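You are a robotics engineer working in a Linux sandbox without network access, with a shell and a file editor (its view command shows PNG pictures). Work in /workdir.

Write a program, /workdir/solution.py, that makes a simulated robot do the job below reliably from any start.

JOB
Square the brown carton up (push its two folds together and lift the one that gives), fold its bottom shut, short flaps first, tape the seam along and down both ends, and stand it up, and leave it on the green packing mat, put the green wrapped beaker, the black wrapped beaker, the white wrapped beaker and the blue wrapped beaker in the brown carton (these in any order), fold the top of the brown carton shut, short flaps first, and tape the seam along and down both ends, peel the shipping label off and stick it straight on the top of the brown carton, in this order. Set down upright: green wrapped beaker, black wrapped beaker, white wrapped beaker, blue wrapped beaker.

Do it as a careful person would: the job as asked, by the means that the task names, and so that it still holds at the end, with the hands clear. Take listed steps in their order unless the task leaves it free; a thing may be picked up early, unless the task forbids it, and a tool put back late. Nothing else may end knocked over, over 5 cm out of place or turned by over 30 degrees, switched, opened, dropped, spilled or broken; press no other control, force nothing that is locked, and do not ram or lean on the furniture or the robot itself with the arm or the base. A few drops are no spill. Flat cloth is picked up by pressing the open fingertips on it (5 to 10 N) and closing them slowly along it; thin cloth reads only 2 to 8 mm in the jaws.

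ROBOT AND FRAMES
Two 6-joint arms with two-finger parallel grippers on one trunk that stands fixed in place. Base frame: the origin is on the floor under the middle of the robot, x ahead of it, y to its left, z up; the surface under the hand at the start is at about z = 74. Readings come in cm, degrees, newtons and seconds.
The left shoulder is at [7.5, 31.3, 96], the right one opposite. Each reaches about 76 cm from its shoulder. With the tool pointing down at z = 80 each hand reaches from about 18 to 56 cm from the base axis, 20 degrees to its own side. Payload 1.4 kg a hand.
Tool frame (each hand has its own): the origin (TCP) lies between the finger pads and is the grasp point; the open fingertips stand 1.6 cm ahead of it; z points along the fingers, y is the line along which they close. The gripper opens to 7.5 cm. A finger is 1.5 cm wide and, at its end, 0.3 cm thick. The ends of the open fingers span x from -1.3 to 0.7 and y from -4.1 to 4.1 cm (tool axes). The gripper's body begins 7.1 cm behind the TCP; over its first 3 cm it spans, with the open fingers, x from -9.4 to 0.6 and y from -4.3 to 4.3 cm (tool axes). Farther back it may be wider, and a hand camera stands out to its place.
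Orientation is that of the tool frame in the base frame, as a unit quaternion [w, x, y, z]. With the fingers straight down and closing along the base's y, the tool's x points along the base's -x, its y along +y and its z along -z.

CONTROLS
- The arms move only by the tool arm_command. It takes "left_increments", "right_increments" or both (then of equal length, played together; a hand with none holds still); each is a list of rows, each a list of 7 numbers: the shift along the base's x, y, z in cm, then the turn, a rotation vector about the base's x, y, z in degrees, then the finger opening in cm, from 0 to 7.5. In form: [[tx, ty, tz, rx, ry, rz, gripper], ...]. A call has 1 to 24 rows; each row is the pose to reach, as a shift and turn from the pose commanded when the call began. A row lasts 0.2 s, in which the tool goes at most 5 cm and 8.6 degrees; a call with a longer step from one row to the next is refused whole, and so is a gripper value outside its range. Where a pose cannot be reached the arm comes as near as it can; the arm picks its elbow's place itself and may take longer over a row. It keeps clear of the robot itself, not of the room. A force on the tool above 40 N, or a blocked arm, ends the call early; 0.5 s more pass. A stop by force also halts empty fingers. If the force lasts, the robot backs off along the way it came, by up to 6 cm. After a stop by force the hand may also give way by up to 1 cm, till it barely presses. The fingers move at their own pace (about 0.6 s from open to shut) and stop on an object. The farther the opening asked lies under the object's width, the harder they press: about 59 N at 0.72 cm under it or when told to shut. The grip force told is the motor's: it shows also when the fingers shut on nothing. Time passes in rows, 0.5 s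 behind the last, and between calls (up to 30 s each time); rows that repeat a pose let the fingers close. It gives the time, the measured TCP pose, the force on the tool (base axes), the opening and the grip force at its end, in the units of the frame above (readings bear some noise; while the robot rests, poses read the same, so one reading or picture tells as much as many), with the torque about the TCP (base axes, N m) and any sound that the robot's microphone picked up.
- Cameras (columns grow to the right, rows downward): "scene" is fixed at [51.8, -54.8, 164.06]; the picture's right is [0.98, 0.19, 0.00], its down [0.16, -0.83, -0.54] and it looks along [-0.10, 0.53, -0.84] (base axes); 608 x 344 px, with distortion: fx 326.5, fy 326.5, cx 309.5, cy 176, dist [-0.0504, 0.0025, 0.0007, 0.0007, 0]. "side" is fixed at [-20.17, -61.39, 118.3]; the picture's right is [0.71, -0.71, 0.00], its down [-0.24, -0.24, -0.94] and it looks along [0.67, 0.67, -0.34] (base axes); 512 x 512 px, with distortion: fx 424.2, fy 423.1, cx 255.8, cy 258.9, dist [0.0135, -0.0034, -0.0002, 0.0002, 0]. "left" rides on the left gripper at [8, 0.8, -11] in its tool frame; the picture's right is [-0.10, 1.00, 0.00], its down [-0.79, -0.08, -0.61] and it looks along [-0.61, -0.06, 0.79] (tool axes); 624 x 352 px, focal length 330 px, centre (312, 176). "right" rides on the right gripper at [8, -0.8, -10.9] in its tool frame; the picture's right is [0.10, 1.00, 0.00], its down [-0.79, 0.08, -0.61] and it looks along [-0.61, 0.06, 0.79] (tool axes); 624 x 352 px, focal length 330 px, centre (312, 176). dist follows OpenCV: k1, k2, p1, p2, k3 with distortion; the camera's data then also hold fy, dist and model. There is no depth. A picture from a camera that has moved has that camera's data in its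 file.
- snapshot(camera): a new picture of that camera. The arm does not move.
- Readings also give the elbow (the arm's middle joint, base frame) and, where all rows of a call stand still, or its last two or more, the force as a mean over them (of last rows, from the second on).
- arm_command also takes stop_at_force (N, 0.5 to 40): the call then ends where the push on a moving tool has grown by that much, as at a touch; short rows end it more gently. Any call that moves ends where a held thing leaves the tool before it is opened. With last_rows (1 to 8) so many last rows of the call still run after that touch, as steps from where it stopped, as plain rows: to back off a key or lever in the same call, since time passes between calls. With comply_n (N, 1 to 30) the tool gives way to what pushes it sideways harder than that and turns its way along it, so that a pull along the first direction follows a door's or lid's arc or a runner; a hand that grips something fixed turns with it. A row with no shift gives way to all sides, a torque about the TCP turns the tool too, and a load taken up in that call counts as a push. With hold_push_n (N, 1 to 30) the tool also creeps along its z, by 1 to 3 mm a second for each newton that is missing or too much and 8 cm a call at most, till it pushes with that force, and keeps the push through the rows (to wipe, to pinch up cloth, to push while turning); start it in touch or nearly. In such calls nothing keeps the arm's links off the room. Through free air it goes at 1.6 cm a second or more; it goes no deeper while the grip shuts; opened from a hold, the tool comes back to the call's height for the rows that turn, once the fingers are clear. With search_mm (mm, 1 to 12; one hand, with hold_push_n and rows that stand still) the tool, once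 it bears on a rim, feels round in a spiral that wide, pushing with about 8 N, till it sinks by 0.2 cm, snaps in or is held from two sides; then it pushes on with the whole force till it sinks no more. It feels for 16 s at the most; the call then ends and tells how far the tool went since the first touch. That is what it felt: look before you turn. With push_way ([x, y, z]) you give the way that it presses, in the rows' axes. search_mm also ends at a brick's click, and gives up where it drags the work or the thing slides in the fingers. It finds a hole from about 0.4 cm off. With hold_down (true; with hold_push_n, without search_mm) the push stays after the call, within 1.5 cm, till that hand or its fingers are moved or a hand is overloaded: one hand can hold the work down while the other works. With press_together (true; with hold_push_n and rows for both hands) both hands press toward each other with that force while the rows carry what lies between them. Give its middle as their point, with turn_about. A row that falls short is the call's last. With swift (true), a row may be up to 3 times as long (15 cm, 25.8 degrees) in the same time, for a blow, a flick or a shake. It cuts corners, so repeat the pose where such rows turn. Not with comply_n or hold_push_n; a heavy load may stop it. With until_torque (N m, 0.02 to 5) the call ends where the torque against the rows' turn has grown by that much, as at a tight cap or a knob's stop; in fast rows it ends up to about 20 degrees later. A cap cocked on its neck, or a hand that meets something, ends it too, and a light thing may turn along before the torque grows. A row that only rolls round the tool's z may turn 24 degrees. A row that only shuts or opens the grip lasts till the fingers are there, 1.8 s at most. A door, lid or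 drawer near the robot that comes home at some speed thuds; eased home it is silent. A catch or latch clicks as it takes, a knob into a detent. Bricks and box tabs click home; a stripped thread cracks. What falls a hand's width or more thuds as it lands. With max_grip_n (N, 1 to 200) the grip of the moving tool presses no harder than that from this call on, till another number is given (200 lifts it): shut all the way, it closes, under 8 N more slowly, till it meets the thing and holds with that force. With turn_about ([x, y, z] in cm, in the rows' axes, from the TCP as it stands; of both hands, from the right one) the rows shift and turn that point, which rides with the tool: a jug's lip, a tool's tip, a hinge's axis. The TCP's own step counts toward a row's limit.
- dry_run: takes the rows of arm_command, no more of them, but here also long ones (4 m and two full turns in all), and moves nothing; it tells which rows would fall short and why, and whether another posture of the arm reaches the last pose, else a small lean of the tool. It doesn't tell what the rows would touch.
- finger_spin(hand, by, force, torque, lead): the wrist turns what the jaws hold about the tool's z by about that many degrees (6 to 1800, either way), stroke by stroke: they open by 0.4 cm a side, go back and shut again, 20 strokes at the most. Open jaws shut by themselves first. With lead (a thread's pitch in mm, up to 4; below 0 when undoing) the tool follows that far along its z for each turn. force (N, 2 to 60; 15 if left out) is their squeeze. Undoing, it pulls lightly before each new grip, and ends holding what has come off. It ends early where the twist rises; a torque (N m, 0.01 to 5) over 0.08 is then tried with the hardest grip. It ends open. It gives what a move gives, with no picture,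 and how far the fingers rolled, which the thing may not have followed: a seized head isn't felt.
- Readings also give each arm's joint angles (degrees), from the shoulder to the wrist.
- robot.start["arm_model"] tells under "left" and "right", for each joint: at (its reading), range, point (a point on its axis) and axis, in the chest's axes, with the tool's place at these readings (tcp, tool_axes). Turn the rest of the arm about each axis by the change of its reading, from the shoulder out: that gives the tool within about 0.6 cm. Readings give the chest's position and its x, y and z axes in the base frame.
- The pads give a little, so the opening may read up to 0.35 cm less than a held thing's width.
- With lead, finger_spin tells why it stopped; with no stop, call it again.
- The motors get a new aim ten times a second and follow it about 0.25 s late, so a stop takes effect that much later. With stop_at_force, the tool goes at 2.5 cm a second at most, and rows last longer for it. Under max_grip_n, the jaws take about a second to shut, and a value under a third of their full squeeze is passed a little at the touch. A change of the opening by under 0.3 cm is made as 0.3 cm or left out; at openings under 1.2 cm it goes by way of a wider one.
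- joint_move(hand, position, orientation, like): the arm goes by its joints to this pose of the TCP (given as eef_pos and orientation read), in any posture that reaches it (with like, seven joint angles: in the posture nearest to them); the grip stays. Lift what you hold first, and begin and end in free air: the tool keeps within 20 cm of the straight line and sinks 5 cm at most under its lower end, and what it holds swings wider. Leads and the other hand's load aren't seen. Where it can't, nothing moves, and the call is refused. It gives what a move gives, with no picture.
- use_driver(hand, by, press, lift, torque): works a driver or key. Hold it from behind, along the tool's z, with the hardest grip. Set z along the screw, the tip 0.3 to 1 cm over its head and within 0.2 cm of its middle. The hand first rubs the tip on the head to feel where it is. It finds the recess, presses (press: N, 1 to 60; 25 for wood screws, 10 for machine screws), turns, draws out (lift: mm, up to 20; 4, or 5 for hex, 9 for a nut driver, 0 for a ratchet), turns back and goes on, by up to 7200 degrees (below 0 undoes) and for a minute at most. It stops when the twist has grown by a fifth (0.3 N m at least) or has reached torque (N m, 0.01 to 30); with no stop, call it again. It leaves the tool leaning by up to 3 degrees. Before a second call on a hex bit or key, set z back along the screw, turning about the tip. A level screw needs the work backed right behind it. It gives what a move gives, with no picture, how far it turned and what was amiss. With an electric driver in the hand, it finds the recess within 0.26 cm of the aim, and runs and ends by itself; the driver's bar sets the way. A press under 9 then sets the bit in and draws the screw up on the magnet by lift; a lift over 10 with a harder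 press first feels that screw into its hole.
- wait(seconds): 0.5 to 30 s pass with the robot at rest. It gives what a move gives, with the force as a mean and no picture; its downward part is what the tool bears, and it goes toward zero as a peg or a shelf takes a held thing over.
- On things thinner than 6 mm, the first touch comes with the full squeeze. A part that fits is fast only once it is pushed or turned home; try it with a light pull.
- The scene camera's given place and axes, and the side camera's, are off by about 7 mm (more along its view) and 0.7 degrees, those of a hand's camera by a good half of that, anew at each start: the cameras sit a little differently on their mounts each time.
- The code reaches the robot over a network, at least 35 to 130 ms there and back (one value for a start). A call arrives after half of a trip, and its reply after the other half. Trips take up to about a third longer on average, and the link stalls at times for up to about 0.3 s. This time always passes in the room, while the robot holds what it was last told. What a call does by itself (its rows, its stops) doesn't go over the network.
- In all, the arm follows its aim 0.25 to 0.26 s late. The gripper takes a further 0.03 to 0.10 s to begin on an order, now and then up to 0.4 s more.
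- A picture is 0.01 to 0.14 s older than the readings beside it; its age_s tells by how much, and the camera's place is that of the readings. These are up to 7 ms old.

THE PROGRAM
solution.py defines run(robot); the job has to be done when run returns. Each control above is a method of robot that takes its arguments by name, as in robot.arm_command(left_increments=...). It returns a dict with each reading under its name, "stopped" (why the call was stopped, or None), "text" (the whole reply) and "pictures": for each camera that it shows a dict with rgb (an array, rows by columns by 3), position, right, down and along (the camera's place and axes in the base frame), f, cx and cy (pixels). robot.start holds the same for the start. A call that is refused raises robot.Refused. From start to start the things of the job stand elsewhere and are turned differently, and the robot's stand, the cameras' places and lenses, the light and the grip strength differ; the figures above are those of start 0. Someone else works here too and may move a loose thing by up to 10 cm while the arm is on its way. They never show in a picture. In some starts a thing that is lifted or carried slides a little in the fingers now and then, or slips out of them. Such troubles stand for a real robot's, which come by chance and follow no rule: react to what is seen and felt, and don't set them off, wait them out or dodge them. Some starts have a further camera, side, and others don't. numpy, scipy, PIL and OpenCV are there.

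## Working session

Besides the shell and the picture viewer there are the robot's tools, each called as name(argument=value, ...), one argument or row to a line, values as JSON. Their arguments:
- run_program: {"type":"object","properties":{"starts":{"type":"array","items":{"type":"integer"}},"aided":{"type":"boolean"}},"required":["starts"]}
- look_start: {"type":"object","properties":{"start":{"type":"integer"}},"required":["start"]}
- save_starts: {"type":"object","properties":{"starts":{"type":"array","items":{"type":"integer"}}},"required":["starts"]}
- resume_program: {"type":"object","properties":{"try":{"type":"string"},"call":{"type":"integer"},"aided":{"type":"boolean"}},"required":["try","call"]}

Start 0 reads:
time: 0.0
left_eef_pos: [23.99, 48.62, 97.83]
left_orientation: [-0.003, 0.001, 1.0, 0.006]
left_ft_force: [0.7, 0.6, -0.9]
left_ft_torque: [0.02, 0.03, 0.01]
left_width: 7.5
left_finger_force: 0.1
left_joint angles: [-39.3, 4.0, 0.0, 100.9, 74.9, 90.8, -39.4]
left_elbow: [9.01, 32.41, 122.29]
right_eef_pos: [26.65, -6.0, 97.9]
right_orientation: [0.002, -0.001, 1.0, 0.0]
right_ft_force: [-0.3, 0.1, 0.2]
right_ft_torque: [0.0, 0.0, 0.01]
right_width: 7.5
right_finger_force: 0.1
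right_joint angles: [43.8, 16.3, 0.0, 86.1, 77.4, 90.1, 43.7]
right_elbow: [12.78, -23.5, 121.29]
chest position: [0.0, -0.01, 96.0]
chest axes: [[1.0, 0.0, 0.0], [0.0, 1.0, 0.0], [0.0, 0.0, 1.0]]
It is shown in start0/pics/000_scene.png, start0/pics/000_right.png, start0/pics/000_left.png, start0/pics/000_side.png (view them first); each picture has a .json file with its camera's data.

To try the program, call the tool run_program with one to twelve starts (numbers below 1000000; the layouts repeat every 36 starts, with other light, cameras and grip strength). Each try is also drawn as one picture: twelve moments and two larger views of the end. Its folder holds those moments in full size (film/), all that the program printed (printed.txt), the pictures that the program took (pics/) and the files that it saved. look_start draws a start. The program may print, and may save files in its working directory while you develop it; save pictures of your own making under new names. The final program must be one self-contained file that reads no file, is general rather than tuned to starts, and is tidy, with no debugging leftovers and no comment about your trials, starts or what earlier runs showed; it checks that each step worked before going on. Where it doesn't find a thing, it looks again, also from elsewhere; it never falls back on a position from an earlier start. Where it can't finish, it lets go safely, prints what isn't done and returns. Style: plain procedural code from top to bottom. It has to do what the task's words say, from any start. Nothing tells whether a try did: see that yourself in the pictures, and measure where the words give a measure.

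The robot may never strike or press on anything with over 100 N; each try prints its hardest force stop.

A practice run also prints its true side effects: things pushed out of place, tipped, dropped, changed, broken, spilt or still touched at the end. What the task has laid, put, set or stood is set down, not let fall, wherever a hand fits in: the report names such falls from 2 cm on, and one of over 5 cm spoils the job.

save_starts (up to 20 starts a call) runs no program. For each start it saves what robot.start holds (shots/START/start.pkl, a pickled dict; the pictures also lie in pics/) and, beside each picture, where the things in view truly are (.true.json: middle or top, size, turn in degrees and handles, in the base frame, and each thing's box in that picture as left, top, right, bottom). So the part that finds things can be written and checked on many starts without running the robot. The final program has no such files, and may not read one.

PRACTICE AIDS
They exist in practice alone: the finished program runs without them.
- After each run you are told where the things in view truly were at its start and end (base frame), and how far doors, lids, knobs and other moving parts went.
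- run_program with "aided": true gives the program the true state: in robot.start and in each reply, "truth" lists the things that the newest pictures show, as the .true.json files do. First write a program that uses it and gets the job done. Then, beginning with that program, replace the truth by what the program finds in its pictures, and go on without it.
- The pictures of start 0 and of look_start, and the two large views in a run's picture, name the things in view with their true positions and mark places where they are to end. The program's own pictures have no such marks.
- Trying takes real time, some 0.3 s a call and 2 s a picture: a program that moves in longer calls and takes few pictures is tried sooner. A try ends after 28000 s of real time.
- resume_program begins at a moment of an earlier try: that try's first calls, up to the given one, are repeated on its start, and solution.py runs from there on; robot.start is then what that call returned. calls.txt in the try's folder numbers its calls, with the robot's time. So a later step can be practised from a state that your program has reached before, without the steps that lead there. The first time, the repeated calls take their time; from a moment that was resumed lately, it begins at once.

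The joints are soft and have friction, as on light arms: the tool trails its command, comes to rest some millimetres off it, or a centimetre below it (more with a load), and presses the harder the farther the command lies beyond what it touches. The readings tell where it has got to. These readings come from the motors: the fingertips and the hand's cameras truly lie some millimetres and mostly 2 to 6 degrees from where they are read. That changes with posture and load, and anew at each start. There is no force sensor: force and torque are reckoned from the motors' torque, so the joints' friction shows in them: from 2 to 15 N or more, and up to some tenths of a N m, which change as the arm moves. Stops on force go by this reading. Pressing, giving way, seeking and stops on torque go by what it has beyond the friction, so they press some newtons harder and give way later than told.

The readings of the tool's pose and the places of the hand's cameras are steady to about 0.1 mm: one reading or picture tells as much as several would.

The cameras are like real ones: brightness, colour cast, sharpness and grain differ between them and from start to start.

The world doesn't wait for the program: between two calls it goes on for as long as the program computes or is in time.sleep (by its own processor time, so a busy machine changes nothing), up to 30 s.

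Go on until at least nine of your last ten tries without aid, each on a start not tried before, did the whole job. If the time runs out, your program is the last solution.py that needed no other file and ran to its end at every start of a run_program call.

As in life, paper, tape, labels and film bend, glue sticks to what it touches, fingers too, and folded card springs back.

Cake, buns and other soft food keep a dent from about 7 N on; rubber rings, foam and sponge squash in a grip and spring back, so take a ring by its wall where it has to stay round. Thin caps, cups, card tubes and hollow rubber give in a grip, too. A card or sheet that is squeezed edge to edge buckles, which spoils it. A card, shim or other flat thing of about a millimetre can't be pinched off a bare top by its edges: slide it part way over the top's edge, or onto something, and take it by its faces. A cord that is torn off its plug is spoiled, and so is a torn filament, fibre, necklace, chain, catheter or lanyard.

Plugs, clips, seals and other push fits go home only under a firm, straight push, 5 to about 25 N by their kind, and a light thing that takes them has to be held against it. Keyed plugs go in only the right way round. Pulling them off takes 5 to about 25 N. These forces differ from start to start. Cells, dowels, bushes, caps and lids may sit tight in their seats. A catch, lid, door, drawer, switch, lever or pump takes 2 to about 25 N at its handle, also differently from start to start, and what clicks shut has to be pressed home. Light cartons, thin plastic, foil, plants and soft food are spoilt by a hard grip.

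```bash
cd /workdir; ls -laR . | head -100; nproc; free -g; python3 --version
```

```text
.:
total 16
drwxr-xr-x  4 agent agent 4096 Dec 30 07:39 .
drwxr-xr-x 22 root  root  4096 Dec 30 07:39 ..
drwxr-xr-x  2 agent agent 4096 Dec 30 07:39 pics
drwxr-xr-x  3 agent agent 4096 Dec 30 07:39 start0

./pics:
total 8
drwxr-xr-x 2 agent agent 4096 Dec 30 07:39 .
drwxr-xr-x 4 agent agent 4096 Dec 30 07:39 ..

./start0:
total 12
drwxr-xr-x 3 agent agent 4096 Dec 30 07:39 .
drwxr-xr-x 4 agent agent 4096 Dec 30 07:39 ..
drwxr-xr-x 2 agent agent 4096 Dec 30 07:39 pics

./start0/pics:
total 1264
drwxr-xr-x 2 agent agent   4096 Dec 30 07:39 .
drwxr-xr-x 3 agent agent   4096 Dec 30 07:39 ..
-rw-r--r-- 1 agent agent    197 Jan  1  1970 000_left.json
-rw-r--r-- 1 agent agent 303184 Jan  1  1970 000_left.png
-rw-r--r-- 1 agent agent    194 Jan  1  1970 000_right.json
-rw-r--r-- 1 agent agent 264720 Jan  1  1970 000_right.png
-rw-r--r-- 1 agent agent    272 Jan  1  1970 000_scene.json
-rw-r--r-- 1 agent agent 307949 Jan  1  1970 000_scene.png
-rw-r--r-- 1 agent agent    276 Jan  1  1970 000_side.json
-rw-r--r-- 1 agent agent 384819 Jan  1  1970 000_side.png
2
               total        used        free      shared  buff/cache   available
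Mem:               3           0           3           0           0           3
Swap:              0           0           0
Python 3.13.15
```

View /workdir/start0/pics/000_scene.png

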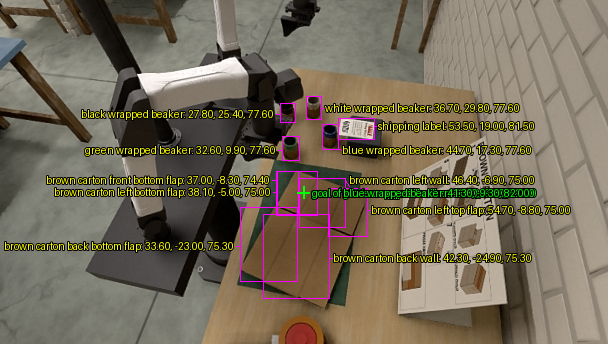

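View /workdir/start0/pics/000_right.png

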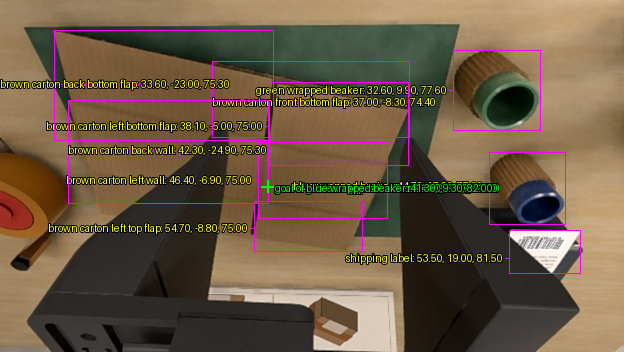

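View /workdir/start0/pics/000_left.png

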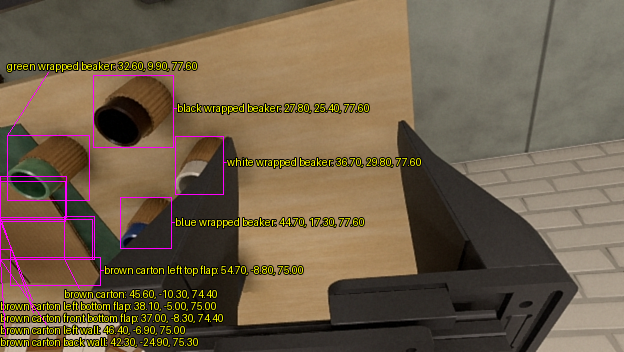

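View /workdir/start0/pics/000_side.png

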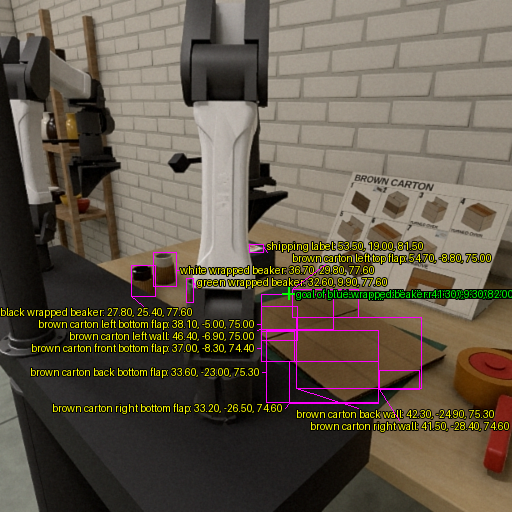

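save_starts(
  starts=[0,1,2,3,4,5,6,7,8,9,10,11,12,13,14,15,16,17,18,19],
)

```text
shots/0: start.pkl, pics/000_scene.true.json, pics/000_right.true.json, pics/000_left.true.json, pics/000_side.true.json
shots/1: start.pkl, pics/000_scene.true.json, pics/000_right.true.json, pics/000_left.true.json, pics/000_side.true.json
shots/2: start.pkl, pics/000_scene.true.json, pics/000_right.true.json, pics/000_left.true.json, pics/000_side.true.json
shots/3: start.pkl, pics/000_scene.true.json, pics/000_right.true.json, pics/000_left.true.json, pics/000_side.true.json
shots/4: start.pkl, pics/000_scene.true.json, pics/000_right.true.json, pics/000_left.true.json, pics/000_side.true.json
shots/5: start.pkl, pics/000_scene.true.json, pics/000_right.true.json, pics/000_left.true.json, pics/000_side.true.json
shots/6: start.pkl, pics/000_scene.true.json, pics/000_right.true.json, pics/000_left.true.json, pics/000_side.true.json
shots/7: start.pkl, pics/000_scene.true.json, pics/000_right.true.json, pics/000_left.true.json, pics/000_side.true.json
shots/8: start.pkl, pics/000_scene.true.json, pics/000_right.true.json, pics/000_left.true.json, pics/000_side.true.json
shots/9: start.pkl, pics/000_scene.true.json, pics/000_right.true.json, pics/000_left.true.json, pics/000_side.true.json
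shots/10: start.pkl, pics/000_scene.true.json, pics/000_right.true.json, pics/000_left.true.json, pics/000_side.true.json
shots/11: start.pkl, pics/000_scene.true.json, pics/000_right.true.json, pics/000_left.true.json, pics/000_side.true.json
shots/12: start.pkl, pics/000_scene.true.json, pics/000_right.true.json, pics/000_left.true.json, pics/000_side.true.json
shots/13: start.pkl, pics/000_scene.true.json, pics/000_right.true.json, pics/000_left.true.json, pics/000_side.true.json
shots/14: start.pkl, pics/000_scene.true.json, pics/000_right.true.json, pics/000_left.true.json, pics/000_side.true.json
shots/15: start.pkl, pics/000_scene.true.json, pics/000_right.true.json, pics/000_left.true.json, pics/000_side.true.json
shots/16: start.pkl, pics/000_scene.true.json, pics/000_right.true.json, pics/000_left.true.json, pics/000_side.true.json
shots/17: start.pkl, pics/000_scene.true.json, pics/000_right.true.json, pics/000_left.true.json, pics/000_side.true.json
shots/18: start.pkl, pics/000_scene.true.json, pics/000_right.true.json, pics/000_left.true.json, pics/000_side.true.json
shots/19: start.pkl, pics/000_scene.true.json, pics/000_right.true.json, pics/000_left.true.json, pics/000_side.true.json
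```

```bash
cd /workdir; cat start0/pics/*.json; pip list 2>/dev/null
```

```text
{"position": [16.05, 49.33, 108.91], "right": [0.1003, 0.9948, 0.0118], "down": [0.7909, -0.0869, 0.6057], "along": [0.6037, -0.0515, -0.7956], "f": 329.8, "cx": 312.0, "cy": 176.0, "age_s": 0.066}{"position": [18.67, -6.85, 108.75], "right": [-0.0981, 0.9952, -0.0], "down": [0.7849, 0.0774, 0.6147], "along": [0.6117, 0.0603, -0.7887], "f": 329.8, "cx": 312.0, "cy": 176.0, "age_s": 0.078}{"position": [51.8, -54.8, 164.06], "right": [0.9823, 0.1873, 0.0], "down": [0.1582, -0.8295, -0.5356], "along": [-0.1003, 0.5261, -0.8445], "f": 326.5, "cx": 309.5, "cy": 176.0, "fy": 326.5, "dist": [-0.0504, 0.0025, 0.0007, 0.0007, 0], "model": "radial", "age_s": 0.086}{"position": [-20.17, -61.39, 118.3], "right": [0.7074, -0.7068, 0.0], "down": [-0.2387, -0.2389, -0.9412], "along": [0.6653, 0.6658, -0.3378], "f": 424.2, "cx": 255.8, "cy": 258.9, "fy": 423.1, "dist": [0.0135, -0.0034, -0.0002, 0.0002, 0], "model": "radial", "age_s": 0.067}
```

save_starts(
  starts=[20,21,22,23,24,25,26,27,28,29,30,31,32,33,34,35],
)

```text
shots/20: start.pkl, pics/000_scene.true.json, pics/000_right.true.json, pics/000_left.true.json, pics/000_side.true.json
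shots/21: start.pkl, pics/000_scene.true.json, pics/000_right.true.json, pics/000_left.true.json, pics/000_side.true.json
shots/22: start.pkl, pics/000_scene.true.json, pics/000_right.true.json, pics/000_left.true.json, pics/000_side.true.json
shots/23: start.pkl, pics/000_scene.true.json, pics/000_right.true.json, pics/000_left.true.json, pics/000_side.true.json
shots/24: start.pkl, pics/000_scene.true.json, pics/000_right.true.json, pics/000_left.true.json, pics/000_side.true.json
shots/25: start.pkl, pics/000_scene.true.json, pics/000_right.true.json, pics/000_left.true.json, pics/000_side.true.json
shots/26: start.pkl, pics/000_scene.true.json, pics/000_right.true.json, pics/000_left.true.json, pics/000_side.true.json
shots/27: start.pkl, pics/000_scene.true.json, pics/000_right.true.json, pics/000_left.true.json, pics/000_side.true.json
shots/28: start.pkl, pics/000_scene.true.json, pics/000_right.true.json, pics/000_left.true.json, pics/000_side.true.json
shots/29: start.pkl, pics/000_scene.true.json, pics/000_right.true.json, pics/000_left.true.json, pics/000_side.true.json
shots/30: start.pkl, pics/000_scene.true.json, pics/000_right.true.json, pics/000_left.true.json, pics/000_side.true.json
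shots/31: start.pkl, pics/000_scene.true.json, pics/000_right.true.json, pics/000_left.true.json, pics/000_side.true.json
shots/32: start.pkl, pics/000_scene.true.json, pics/000_right.true.json, pics/000_left.true.json, pics/000_side.true.json
shots/33: start.pkl, pics/000_scene.true.json, pics/000_right.true.json, pics/000_left.true.json, pics/000_side.true.json
shots/34: start.pkl, pics/000_scene.true.json, pics/000_right.true.json, pics/000_left.true.json, pics/000_side.true.json
shots/35: start.pkl, pics/000_scene.true.json, pics/000_right.true.json, pics/000_left.true.json, pics/000_side.true.json
```

```bash
cd /workdir; ls -R shots/0; python3 -c "
import json,pickle
for c in ['scene']:
    print(json.dumps(json.load(open(f'shots/0/pics/000_{c}.true.json')),indent=0).replace('\n',' '))
s=pickle.load(open('shots/0/start.pkl','rb'))
for k,v in s.items():
    if k=='pictures':
        for c,p in v.items(): print(c,{a:(b if a!='rgb' else b.shape) for a,b in p.items()})
    else: print(k,v)
"; python3 -c "import numpy, scipy, cv2, PIL; print(numpy.__version__, scipy.__version__, cv2.__version__, PIL.__version__)"; python3 -c "import matplotlib"; python3 -c "import mujoco"
```

```text
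shots/0:
pics
start.pkl

shots/0/pics:
000_left.json
000_left.png
000_left.true.json
000_right.json
000_right.png
000_right.true.json
000_scene.json
000_scene.png
000_scene.true.json
000_side.json
000_side.png
000_side.true.json
{ "time_s": 0.0, "things": [ { "name": "brown carton", "centre": [ 45.6, -10.3, 74.4 ], "size": [ 22.0, 10.1, 0.4 ], "yaw": -103.0, "tilt": 0, "foot_top_z": [ 74.2, 74.5 ] }, { "name": "green packing mat", "top": [ 42.5, -15.0, 74.2 ], "size": [ 42.0, 29.0 ], "yaw": -90.0 }, { "name": "green wrapped beaker", "centre": [ 32.6, 9.9, 77.6 ], "size": [ 5.3, 5.3, 7.2 ], "yaw": 178.0, "tilt": 0, "foot_top_z": [ 74.0, 81.2 ], "box": [ 282, 136, 299, 160 ] }, { "name": "brown carton inside", "top": [ 41.3, -9.3, 82.0 ], "size": [ 20.8, 13.8 ], "yaw": -103.0 }, { "name": "black wrapped beaker", "centre": [ 27.8, 25.4, 77.6 ], "size": [ 5.3, 5.3, 7.2 ], "yaw": -72.0, "tilt": 0, "foot_top_z": [ 74.0, 81.2 ], "box": [ 280, 103, 295, 122 ] }, { "name": "white wrapped beaker", "centre": [ 36.7, 29.8, 77.6 ], "size": [ 5.3, 5.3, 7.2 ], "yaw": -124.0, "tilt": 0, "foot_top_z": [ 74.0, 81.2 ], "box": [ 306, 96, 321, 119 ] }, { "name": "blue wrapped beaker", "centre": [ 44.7, 17.3, 77.6 ], "size": [ 5.3, 5.3, 7.2 ], "yaw": -78.0, "tilt": 0, "foot_top_z": [ 74.0, 81.2 ], "box": [ 322, 124, 338, 149 ] }, { "name": "shipping label", "centre": [ 53.5, 19.0, 81.5 ], "size": [ 7.6, 11.4, 0.0 ], "yaw": -90.0, "tilt": 0, "foot_top_z": [ 81.4, 81.6 ], "box": [ 338, 118, 374, 139 ] }, { "name": "brown carton left bottom flap", "centre": [ 38.1, -5.0, 75.0 ], "handles": [ [ 34.7, -6.7, 75.1 ] ], "moves": "turns", "axis": [ -0.22, -0.97, 0.03 ], "pivot": [ 41.9, -5.9, 75.0 ], "now": 0.0, "shut_open": [ 90.0, 0.0 ], "box": [ 277, 171, 317, 215 ] }, { "name": "brown carton front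 bottom flap", "centre": [ 37.0, -8.3, 74.4 ], "handles": [ [ 34.9, -4.2, 74.4 ] ], "moves": "turns", "axis": [ 0.22, 0.97, 0.0 ], "pivot": [ 40.7, -9.2, 74.4 ], "now": 0.0, "shut_open": [ 90.0, 0.0 ], "box": [ 276, 171, 298, 215 ] }, { "name": "brown carton back bottom flap", "centre": [ 33.6, -23.0, 75.3 ], "handles": [ [ 29.9, -25.8, 75.3 ] ], "moves": "turns", "axis": [ -0.22, -0.97, 0.0 ], "pivot": [ 37.3, -23.8, 75.3 ], "now": 0.0, "shut_open": [ 90.0, 0.0 ], "box": [ 240, 207, 297, 281 ] }, { "name": "brown carton left wall", "centre": [ 46.4, -6.9, 75.0 ], "moves": "turns", "axis": [ -0.97, 0.22, 0.0 ], "pivot": [ 44.7, -14.2, 75.1 ], "now": 2.0, "shut_open": [ 90.0, 0.0 ], "box": [ 299, 178, 345, 227 ] }, { "name": "brown carton right bottom flap", "centre": [ 33.2, -26.5, 74.6 ], "handles": [ [ 30.9, -23.5, 74.6 ] ], "moves": "turns", "axis": [ 0.22, 0.97, -0.03 ], "pivot": [ 36.9, -27.3, 74.6 ], "now": -0.0, "shut_open": [ 90.0, 0.0 ] }, { "name": "brown carton back wall", "centre": [ 42.3, -24.9, 75.3 ], "moves": "turns", "axis": [ -0.97, 0.22, 0.0 ], "pivot": [ 39.8, -35.7, 75.1 ], "now": 178.0, "shut_open": [ 90.0, 0.0 ], "box": [ 263, 214, 329, 298 ] }, { "name": "brown carton right wall", "centre": [ 41.5, -28.4, 74.6 ], "moves": "turns", "axis": [ -0.97, 0.22, 0.0 ], "pivot": [ 43.2, -21.0, 74.5 ], "now": 2.0, "shut_open": [ 90.0, 0.0 ] }, { "name": "brown carton left top flap", "centre": [ 54.7, -8.8, 75.0 ], "handles": [ [ 57.6, -9.5, 75.0 ] ], "moves": "turns", "axis": [ 0.22, 0.97, -0.03 ], "pivot": [ 51.0, -7.9, 75.0 ], "now": 0.0, "shut_open": [ 90.0, 0.0 ], "box": [ 328, 188, 367, 236 ] } ] }
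stopped None
text time: 0.0
left_eef_pos: [23.99, 48.62, 97.83]
left_orientation: [-0.003, 0.001, 1.0, 0.006]
left_ft_force: [0.7, 0.6, -0.9]
left_ft_torque: [0.02, 0.03, 0.01]
left_width: 7.5
left_finger_force: 0.1
left_joint angles: [-39.3, 4.0, 0.0, 100.9, 74.9, 90.8, -39.4]
left_elbow: [9.01, 32.41, 122.29]
right_eef_pos: [26.65, -6.0, 97.9]
right_orientation: [0.002, -0.001, 1.0, 0.0]
right_ft_force: [-0.3, 0.1, 0.2]
right_ft_torque: [0.0, 0.0, 0.01]
right_width: 7.5
right_finger_force: 0.1
right_joint angles: [43.8, 16.3, 0.0, 86.1, 77.4, 90.1, 43.7]
right_elbow: [12.78, -23.5, 121.29]
chest position: [0.0, -0.01, 96.0]
chest axes: [[1.0, 0.0, 0.0], [0.0, 1.0, 0.0], [0.0, 0.0, 1.0]]
time 0.0
left_eef_pos [23.99, 48.62, 97.83]
left_orientation [-0.003, 0.001, 1.0, 0.006]
left_ft_force [0.7, 0.6, -0.9]
left_ft_torque [0.02, 0.03, 0.01]
left_width 7.5
left_finger_force 0.1
left_joint angles [-39.3, 4.0, 0.0, 100.9, 74.9, 90.8, -39.4]
left_elbow [9.01, 32.41, 122.29]
right_eef_pos [26.65, -6.0, 97.9]
right_orientation [0.002, -0.001, 1.0, 0.0]
right_ft_force [-0.3, 0.1, 0.2]
right_ft_torque [0.0, 0.0, 0.01]
right_width 7.5
right_finger_force 0.1
right_joint angles [43.8, 16.3, 0.0, 86.1, 77.4, 90.1, 43.7]
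right_elbow [12.78, -23.5, 121.29]
chest position [0.0, -0.01, 96.0]
chest axes [[1.0, 0.0, 0.0], [0.0, 1.0, 0.0], [0.0, 0.0, 1.0]]
scene {'position': array([ 51.8 , -54.8 , 164.06]), 'right': array([0.9823, 0.1873, 0.    ]), 'down': array([ 0.1582, -0.8295, -0.5356]), 'along': array([-0.1003,  0.5261, -0.8445]), 'f': 326.5, 'cx': 309.5, 'cy': 176.0, 'fy': 326.5, 'dist': array([-0.0504,  0.0025,  0.0007,  0.0007,  0.    ]), 'model': 'radial', 'age_s': 0.086, 'rgb': (344, 608, 3)}
right {'position': array([ 18.67,  -6.85, 108.75]), 'right': array([-0.0981,  0.9952, -0.    ]), 'down': array([0.7849, 0.0774, 0.6147]), 'along': array([ 0.6117,  0.0603, -0.7887]), 'f': 329.8, 'cx': 312.0, 'cy': 176.0, 'age_s': 0.078, 'rgb': (352, 624, 3)}
left {'position': array([ 16.05,  49.33, 108.91]), 'right': array([0.1003, 0.9948, 0.0118]), 'down': array([ 0.7909, -0.0869,  0.6057]), 'along': array([ 0.6037, -0.0515, -0.7956]), 'f': 329.8, 'cx': 312.0, 'cy': 176.0, 'age_s': 0.066, 'rgb': (352, 624, 3)}
side {'position': array([-20.17, -61.39, 118.3 ]), 'right': array([ 0.7074, -0.7068,  0.    ]), 'down': array([-0.2387, -0.2389, -0.9412]), 'along': array([ 0.6653,  0.6658, -0.3378]), 'f': 424.2, 'cx': 255.8, 'cy': 258.9, 'fy': 423.1, 'dist': array([ 0.0135, -0.0034, -0.0002,  0.0002,  0.    ]), 'model': 'radial', 'age_s': 0.067, 'rgb': (512, 512, 3)}
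arm_model {'left': {'at': [-39.31, 3.98, 0.0, 100.94, 74.89, 90.78, -39.38], 'range': [[-148.0, 173.0], [-88.0, 118.0], [0.0, 0.0], [2.0, 175.0], [-88.0, 88.0], [2.0, 178.0], [-118.0, 118.0]], 'point': [[6.0, 30.0, -4.09], [7.55, 31.27, 0.0], [7.55, 31.27, 0.0], [8.97, 32.43, 26.34], [28.48, 48.4, 25.83], [31.55, 50.92, 18.44], [28.48, 48.46, 14.9]], 'axis': [[0.0, 0.0, -1.0], [-0.6335, 0.7738, 0.0], [0.0, 0.0, 0.0], [-0.6335, 0.7738, 0.0], [-0.6335, 0.7738, 0.0], [0.7738, 0.6335, 0.0034], [0.006, -0.0126, 0.9999]], 'slides': [False, False, False, False, False, False, False], 'tcp': [24.0, 48.63, 1.82], 'tool_axes': [[-1.0, 0.0011, 0.006], [0.0012, 0.9999, 0.0126], [-0.006, 0.0126, -0.9999]]}, 'right': {'at': [43.83, 16.26, 0.0, 86.12, 77.42, 90.13, 43.7], 'range': [[-148.0, 173.0], [-88.0, 118.0], [0.0, 0.0], [2.0, 175.0], [-88.0, 88.0], [2.0, 178.0], [-118.0, 118.0]], 'point': [[6.0, -30.0, -4.09], [7.44, -28.61, 0.0], [7.44, -28.61, 0.0], [12.77, -23.49, 25.34], [30.97, -6.03, 25.95], [33.84, -3.28, 18.56], [31.0, -6.01, 15.02]], 'axis': [[0.0, 0.0, 1.0], [-0.6925, 0.7215, 0.0], [0.0, 0.0, 0.0], [-0.6925, 0.7215, 0.0], [-0.6925, 0.7215, 0.0], [-0.7214, -0.6925, -0.0035], [0.0041, 0.0007, -1.0]], 'slides': [False, False, False, False, False, False, False], 'tcp': [26.66, -6.01, 1.9], 'tool_axes': [[-1.0, -0.0021, -0.0041], [-0.0021, 1.0, 0.0007], [0.0041, 0.0007, -1.0]]}}
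2.3.5 1.16.1 4.12.0 12.3.0Traceback (most recent call last):
  File "<string>", line 1, in <module>
    import matplotlib
ModuleNotFoundError: No module named 'matplotlib'
```

```bash
cd /workdir; mkdir -p tmp; cat > tmp/sheet.py <<'E'
import pickle,numpy as np,cv2,sys
from PIL import Image
for g in range(4):
    ims=[]
    for s in range(g*9,g*9+9):
        st=pickle.load(open(f'shots/{s}/start.pkl','rb'))
        im=st['pictures']['scene']['rgb'].copy()
        cv2.putText(im,str(s),(5,20),0,0.7,(255,255,0),2)
        im=cv2.resize(im,(608,344))
        ims.append(im)
    rows=[np.hstack(ims[i*3:i*3+3]) for i in range(3)]
    Image.fromarray(np.vstack(rows)).save(f'tmp/sheet{g}.png')
E
python3 tmp/sheet.py; python3 -c "
import json,pickle,glob
for s in range(36):
    st=pickle.load(open(f'shots/{s}/start.pkl','rb'))
    T={}
    for f in glob.glob(f'shots/{s}/pics/*.true.json'):
        for t in json.load(open(f))['things']: T[t['name']]=t
    c=T['brown carton'];m=T['green packing mat']
    print(s,list(st['pictures']),'cart',c['centre'],c['size'],c['yaw'],'mat',m['top'],m['size'],m['yaw'],'in',T['brown carton inside']['size'],T['brown carton inside']['top'][2])
    print('   ',[(n.split()[0],t['centre'],t['yaw'] if 'label' in n else t['size'][::2]) for n,t in T.items() if 'carton' not in n and 'mat' not in n], st['left_eef_pos'],st['right_eef_pos'])
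"
```

```text
0 ['scene', 'right', 'left', 'side'] cart [45.6, -10.3, 74.4] [22.0, 10.1, 0.4] -103.0 mat [42.5, -15.0, 74.2] [42.0, 29.0] -90.0 in [20.8, 13.8] 82.0
    [('green', [32.6, 9.9, 77.6], [5.3, 7.2]), ('black', [27.8, 25.4, 77.6], [5.3, 7.2]), ('white', [36.7, 29.8, 77.6], [5.3, 7.2]), ('blue', [44.7, 17.3, 77.6], [5.3, 7.2]), ('shipping', [53.5, 19.0, 81.5], -90.0)] [23.99, 48.62, 97.83] [26.65, -6.0, 97.9]
1 ['scene', 'right', 'left', 'side'] cart [45.6, -1.2, 74.4] [22.0, 10.1, 0.4] -87.0 mat [42.5, -5.0, 74.2] [42.0, 29.0] -90.0 in [20.8, 13.8] 82.0
    [('green', [39.5, 22.9, 77.6], [5.3, 7.2]), ('black', [30.7, 34.4, 77.6], [5.3, 7.2]), ('white', [49.7, 40.9, 77.6], [5.3, 7.2]), ('blue', [38.9, 33.4, 77.6], [5.3, 7.2]), ('shipping', [60.2, 26.6, 81.5], -99.0)] [26.54, 29.39, 102.44] [27.1, -0.75, 97.99]
2 ['scene', 'right', 'left', 'side'] cart [39.8, -20.9, 74.4] [22.0, 10.1, 0.4] 30.0 mat [42.5, -20.0, 74.2] [42.0, 29.0] -90.0 in [20.8, 13.8] 82.1
    [('green', [29.1, 5.2, 77.6], [5.3, 7.2]), ('black', [41.7, 30.4, 77.6], [5.3, 7.2]), ('white', [47.3, 7.6, 77.6], [5.3, 7.2]), ('blue', [31.8, 24.9, 77.6], [5.3, 7.2]), ('shipping', [60.7, 10.4, 81.5], -77.0)] [27.85, 43.99, 97.6] [30.44, -14.56, 101.32]
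3 ['scene', 'right', 'left', 'side'] cart [50.2, -14.9, 74.4] [22.0, 10.1, 0.4] -115.0 mat [47.5, -15.0, 74.2] [42.0, 29.0] -90.0 in [20.8, 13.8] 82.0
    [('green', [40.5, 13.4, 77.6], [5.3, 7.2]), ('black', [44.2, 22.7, 77.6], [5.3, 7.2]), ('white', [49.3, 31.6, 77.6], [5.3, 7.2]), ('blue', [57.0, 21.1, 77.6], [5.3, 7.2]), ('shipping', [67.4, 17.4, 81.5], -74.0)] [24.86, 47.98, 97.59] [26.35, -8.03, 101.89]
4 ['scene', 'right', 'left', 'side'] cart [54.8, -16.4, 74.4] [22.0, 10.1, 0.4] -94.0 mat [52.5, -20.0, 74.2] [42.0, 29.0] -90.0 in [20.8, 13.8] 82.0
    [('green', [37.1, 3.9, 77.7], [5.3, 7.2]), ('black', [42.7, 23.9, 77.6], [5.3, 7.2]), ('white', [47.4, 8.2, 77.6], [5.3, 7.2]), ('blue', [56.5, 12.5, 77.6], [5.3, 7.2]), ('shipping', [68.7, 16.4, 81.5], -54.0)] [26.64, 45.38, 101.28] [24.99, -10.63, 103.19]
5 ['scene', 'right', 'left', 'side'] cart [50.1, -8.3, 74.4] [22.0, 10.1, 0.4] -84.0 mat [52.5, -15.0, 74.2] [42.0, 29.0] -90.0 in [20.8, 13.8] 82.0
    [('green', [44.1, 25.3, 77.6], [5.3, 7.2]), ('black', [44.0, 33.2, 77.6], [5.3, 7.2]), ('white', [45.1, 9.6, 77.6], [5.3, 7.2]), ('blue', [53.1, 23.8, 77.6], [5.3, 7.2]), ('shipping', [71.1, 18.4, 81.5], -63.0)] [32.27, 22.9, 97.77] [31.42, -10.25, 97.82]
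6 ['scene', 'right', 'left', 'side'] cart [52.3, -4.0, 74.4] [22.0, 10.1, 0.4] -106.0 mat [47.5, -10.0, 74.2] [42.0, 29.0] -90.0 in [20.8, 13.8] 82.0
    [('green', [37.5, 19.4, 77.6], [5.3, 7.2]), ('black', [34.5, 35.3, 77.6], [5.3, 7.2]), ('white', [36.4, 27.1, 77.6], [5.3, 7.2]), ('blue', [31.3, 0.5, 77.7], [5.3, 7.2]), ('shipping', [55.4, 23.6, 81.5], -58.0), ('label', [57.6, 24.9, 77.7], -58.0)] [33.8, 20.34, 97.79] [26.59, -6.32, 97.82]
7 ['scene', 'right', 'left', 'side'] cart [47.2, -3.1, 74.4] [22.0, 10.1, 0.4] -66.0 mat [47.5, -5.0, 74.2] [42.0, 29.0] -90.0 in [20.8, 13.8] 82.0
    [('green', [50.9, 31.4, 77.6], [5.3, 7.2]), ('black', [53.1, 40.5, 77.6], [5.3, 7.2]), ('white', [41.6, 24.2, 77.6], [5.3, 7.2]), ('blue', [39.6, 34.3, 77.6], [5.3, 7.2]), ('shipping', [66.1, 28.9, 81.5], -89.0)] [20.26, 51.5, 100.54] [27.22, -0.97, 97.83]
8 ['scene', 'right', 'left', 'side'] cart [48.2, -15.0, 74.4] [22.0, 10.1, 0.4] -42.0 mat [47.5, -15.0, 74.2] [42.0, 29.0] -90.0 in [20.8, 13.8] 82.0
    [('green', [32.7, 10.2, 77.6], [5.3, 7.2]), ('black', [35.6, 19.8, 77.6], [5.3, 7.2]), ('white', [44.7, 16.7, 77.6], [5.3, 7.2]), ('blue', [35.8, 29.5, 77.6], [5.3, 7.2]), ('shipping', [57.6, 24.0, 81.5], -96.0), ('label', [60.2, 23.7, 77.7], -96.0)] [33.47, 21.21, 97.91] [30.67, -14.11, 98.19]
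9 ['scene', 'right', 'left', 'side'] cart [43.1, -10.0, 74.4] [22.0, 10.1, 0.4] -110.0 mat [42.5, -10.0, 74.2] [42.0, 29.0] -90.0 in [20.8, 13.8] 82.0
    [('green', [35.2, 23.1, 77.6], [5.3, 7.2]), ('black', [43.5, 27.8, 77.6], [5.3, 7.2]), ('white', [49.6, 18.8, 77.6], [5.3, 7.2]), ('blue', [38.8, 38.7, 77.6], [5.3, 7.2]), ('shipping', [58.3, 26.2, 81.5], -85.0)] [22.25, 50.18, 102.36] [26.65, -6.2, 97.79]
10 ['scene', 'right', 'left', 'side'] cart [46.5, -19.3, 74.4] [22.0, 10.1, 0.4] -84.0 mat [52.5, -20.0, 74.2] [42.0, 29.0] -90.0 in [20.8, 13.8] 82.0
    [('green', [50.4, 13.9, 77.6], [5.3, 7.2]), ('black', [50.0, 24.5, 77.6], [5.3, 7.2]), ('white', [39.7, 12.4, 77.6], [5.3, 7.2]), ('blue', [35.4, 22.2, 77.6], [5.3, 7.2]), ('shipping', [71.6, 14.2, 81.5], -102.0)] [26.2, 46.17, 97.72] [30.68, -13.28, 100.78]
11 ['scene', 'right', 'left', 'side'] cart [52.1, -24.0, 74.4] [22.0, 10.1, 0.4] -91.0 mat [52.5, -25.0, 74.2] [42.0, 29.0] -90.0 in [20.8, 13.8] 82.0
    [('green', [40.5, 19.4, 77.6], [5.3, 7.2]), ('black', [57.0, 22.2, 77.6], [5.3, 7.2]), ('white', [69.8, -2.9, 77.7], [5.3, 7.2]), ('blue', [46.5, 9.4, 77.6], [5.3, 7.2]), ('shipping', [62.3, 12.1, 81.5], -119.0)] [27.71, 44.1, 97.64] [28.6, -17.06, 100.64]
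12 ['scene', 'right', 'left', 'side'] cart [41.4, -20.5, 74.4] [22.0, 10.1, 0.4] -17.0 mat [42.5, -20.0, 74.2] [42.0, 29.0] -90.0 in [20.8, 13.8] 82.0
    [('green', [31.8, 15.2, 77.6], [5.3, 7.2]), ('black', [41.4, 15.3, 77.6], [5.3, 7.2]), ('white', [56.2, 2.6, 77.7], [5.3, 7.2]), ('blue', [37.9, 4.5, 77.6], [5.3, 7.2]), ('shipping', [57.4, 16.4, 81.5], -87.0)] [27.9, 43.85, 97.67] [33.25, -20.89, 97.89]
13 ['scene', 'right', 'left', 'side'] cart [43.2, -12.7, 74.4] [22.0, 10.1, 0.4] -79.0 mat [47.5, -15.0, 74.2] [42.0, 29.0] -90.0 in [20.8, 13.8] 82.0
    [('green', [35.8, 16.1, 77.6], [5.3, 7.2]), ('black', [52.0, 20.3, 77.6], [5.3, 7.2]), ('white', [44.3, 35.4, 77.6], [5.3, 7.2]), ('blue', [59.8, 29.2, 77.6], [5.3, 7.2]), ('shipping', [64.8, 15.7, 81.5], -80.0)] [23.81, 48.33, 101.05] [25.46, -10.11, 101.12]
14 ['scene', 'right', 'left', 'side'] cart [39.5, -7.0, 74.4] [22.0, 10.1, 0.4] -77.0 mat [42.5, -10.0, 74.2] [42.0, 29.0] -90.0 in [20.8, 13.8] 82.0
    [('green', [33.0, 19.9, 77.6], [5.3, 7.2]), ('black', [28.9, 37.5, 77.6], [5.3, 7.2]), ('white', [42.1, 15.5, 77.6], [5.3, 7.2]), ('blue', [44.9, 24.4, 77.6], [5.3, 7.2]), ('shipping', [58.7, 23.5, 81.5], -105.0)] [31.41, 24.06, 102.54] [26.83, -4.21, 97.98]
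15 ['scene', 'right', 'left', 'side'] cart [33.1, -16.3, 74.4] [22.0, 10.1, 0.4] -76.0 mat [37.5, -15.0, 74.2] [42.0, 29.0] -90.0 in [20.8, 13.8] 82.0
    [('green', [22.7, 11.3, 77.6], [5.3, 7.2]), ('black', [36.6, 28.3, 77.6], [5.3, 7.2]), ('white', [24.6, 32.4, 77.6], [5.3, 7.2]), ('blue', [32.0, 16.4, 77.6], [5.3, 7.2]), ('shipping', [46.4, 17.0, 81.5], -100.0)] [24.68, 11.5, 102.84] [31.43, -11.35, 97.82]
16 ['scene', 'right', 'left', 'side'] cart [45.5, -20.4, 74.4] [22.0, 10.1, 0.4] -86.0 mat [52.5, -20.0, 74.2] [42.0, 29.0] -90.0 in [20.8, 13.8] 82.0
    [('green', [55.0, 17.7, 77.6], [5.3, 7.2]), ('black', [39.1, 8.5, 77.6], [5.3, 7.2]), ('white', [44.1, 26.4, 77.6], [5.3, 7.2]), ('blue', [55.1, 8.5, 77.6], [5.3, 7.2]), ('shipping', [66.6, 17.7, 81.5], -78.0)] [26.7, 45.66, 97.68] [29.8, -14.77, 97.8]
17 ['scene', 'right', 'left', 'side'] cart [38.4, -3.7, 74.4] [22.0, 10.1, 0.4] -82.0 mat [42.5, -5.0, 74.2] [42.0, 29.0] -90.0 in [20.8, 13.8] 82.0
    [('green', [32.4, 27.0, 77.6], [5.3, 7.2]), ('black', [37.1, 38.6, 77.6], [5.3, 7.2]), ('white', [41.2, 20.7, 77.6], [5.3, 7.2]), ('blue', [49.4, 26.3, 77.6], [5.3, 7.2]), ('shipping', [58.9, 25.5, 81.5], -95.0)] [28.55, 27.08, 100.84] [26.64, -5.56, 97.87]
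18 ['scene', 'right', 'left', 'side'] cart [38.2, -8.2, 74.4] [22.0, 10.1, 0.4] -96.0 mat [37.5, -10.0, 74.2] [42.0, 29.0] -90.0 in [20.8, 13.8] 82.0
    [('green', [27.4, 20.0, 77.6], [5.3, 7.2]), ('black', [37.9, 30.8, 77.6], [5.3, 7.2]), ('white', [36.5, 21.2, 77.6], [5.3, 7.2]), ('blue', [55.6, 4.9, 77.6], [5.3, 7.2]), ('shipping', [51.7, 28.1, 81.5], -111.0)] [23.04, 49.3, 100.07] [26.23, -7.75, 97.87]
19 ['scene', 'right', 'left', 'side'] cart [47.6, -16.6, 74.4] [22.0, 10.1, 0.4] -101.0 mat [42.5, -20.0, 74.2] [42.0, 29.0] -90.0 in [20.8, 13.8] 82.0
    [('green', [44.2, 13.1, 77.6], [5.3, 7.2]), ('black', [32.7, 21.1, 77.6], [5.3, 7.2]), ('white', [31.0, 10.6, 77.6], [5.3, 7.2]), ('blue', [48.9, 27.2, 77.6], [5.3, 7.2]), ('shipping', [56.9, 14.8, 81.5], -113.0)] [26.01, 46.74, 100.06] [29.6, -15.33, 101.82]
20 ['scene', 'right', 'left', 'side'] cart [42.8, -21.3, 74.4] [22.0, 10.1, 0.4] -68.0 mat [42.5, -25.0, 74.2] [42.0, 29.0] -90.0 in [20.8, 13.8] 82.0
    [('green', [31.8, 5.5, 77.6], [5.3, 7.2]), ('black', [29.2, 15.1, 77.6], [5.3, 7.2]), ('white', [41.5, 1.9, 77.6], [5.3, 7.2]), ('blue', [39.8, 16.6, 77.6], [5.3, 7.2]), ('shipping', [52.7, 12.2, 81.5], -93.0)] [28.19, 43.23, 97.67] [29.78, -15.03, 97.93]Traceback (most recent call last):
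  File "<string>", line 8, in <module>
    c=T['brown carton'];m=T['green packing mat']
      ~^^^^^^^^^^^^^^^^
KeyError: 'brown carton'
```

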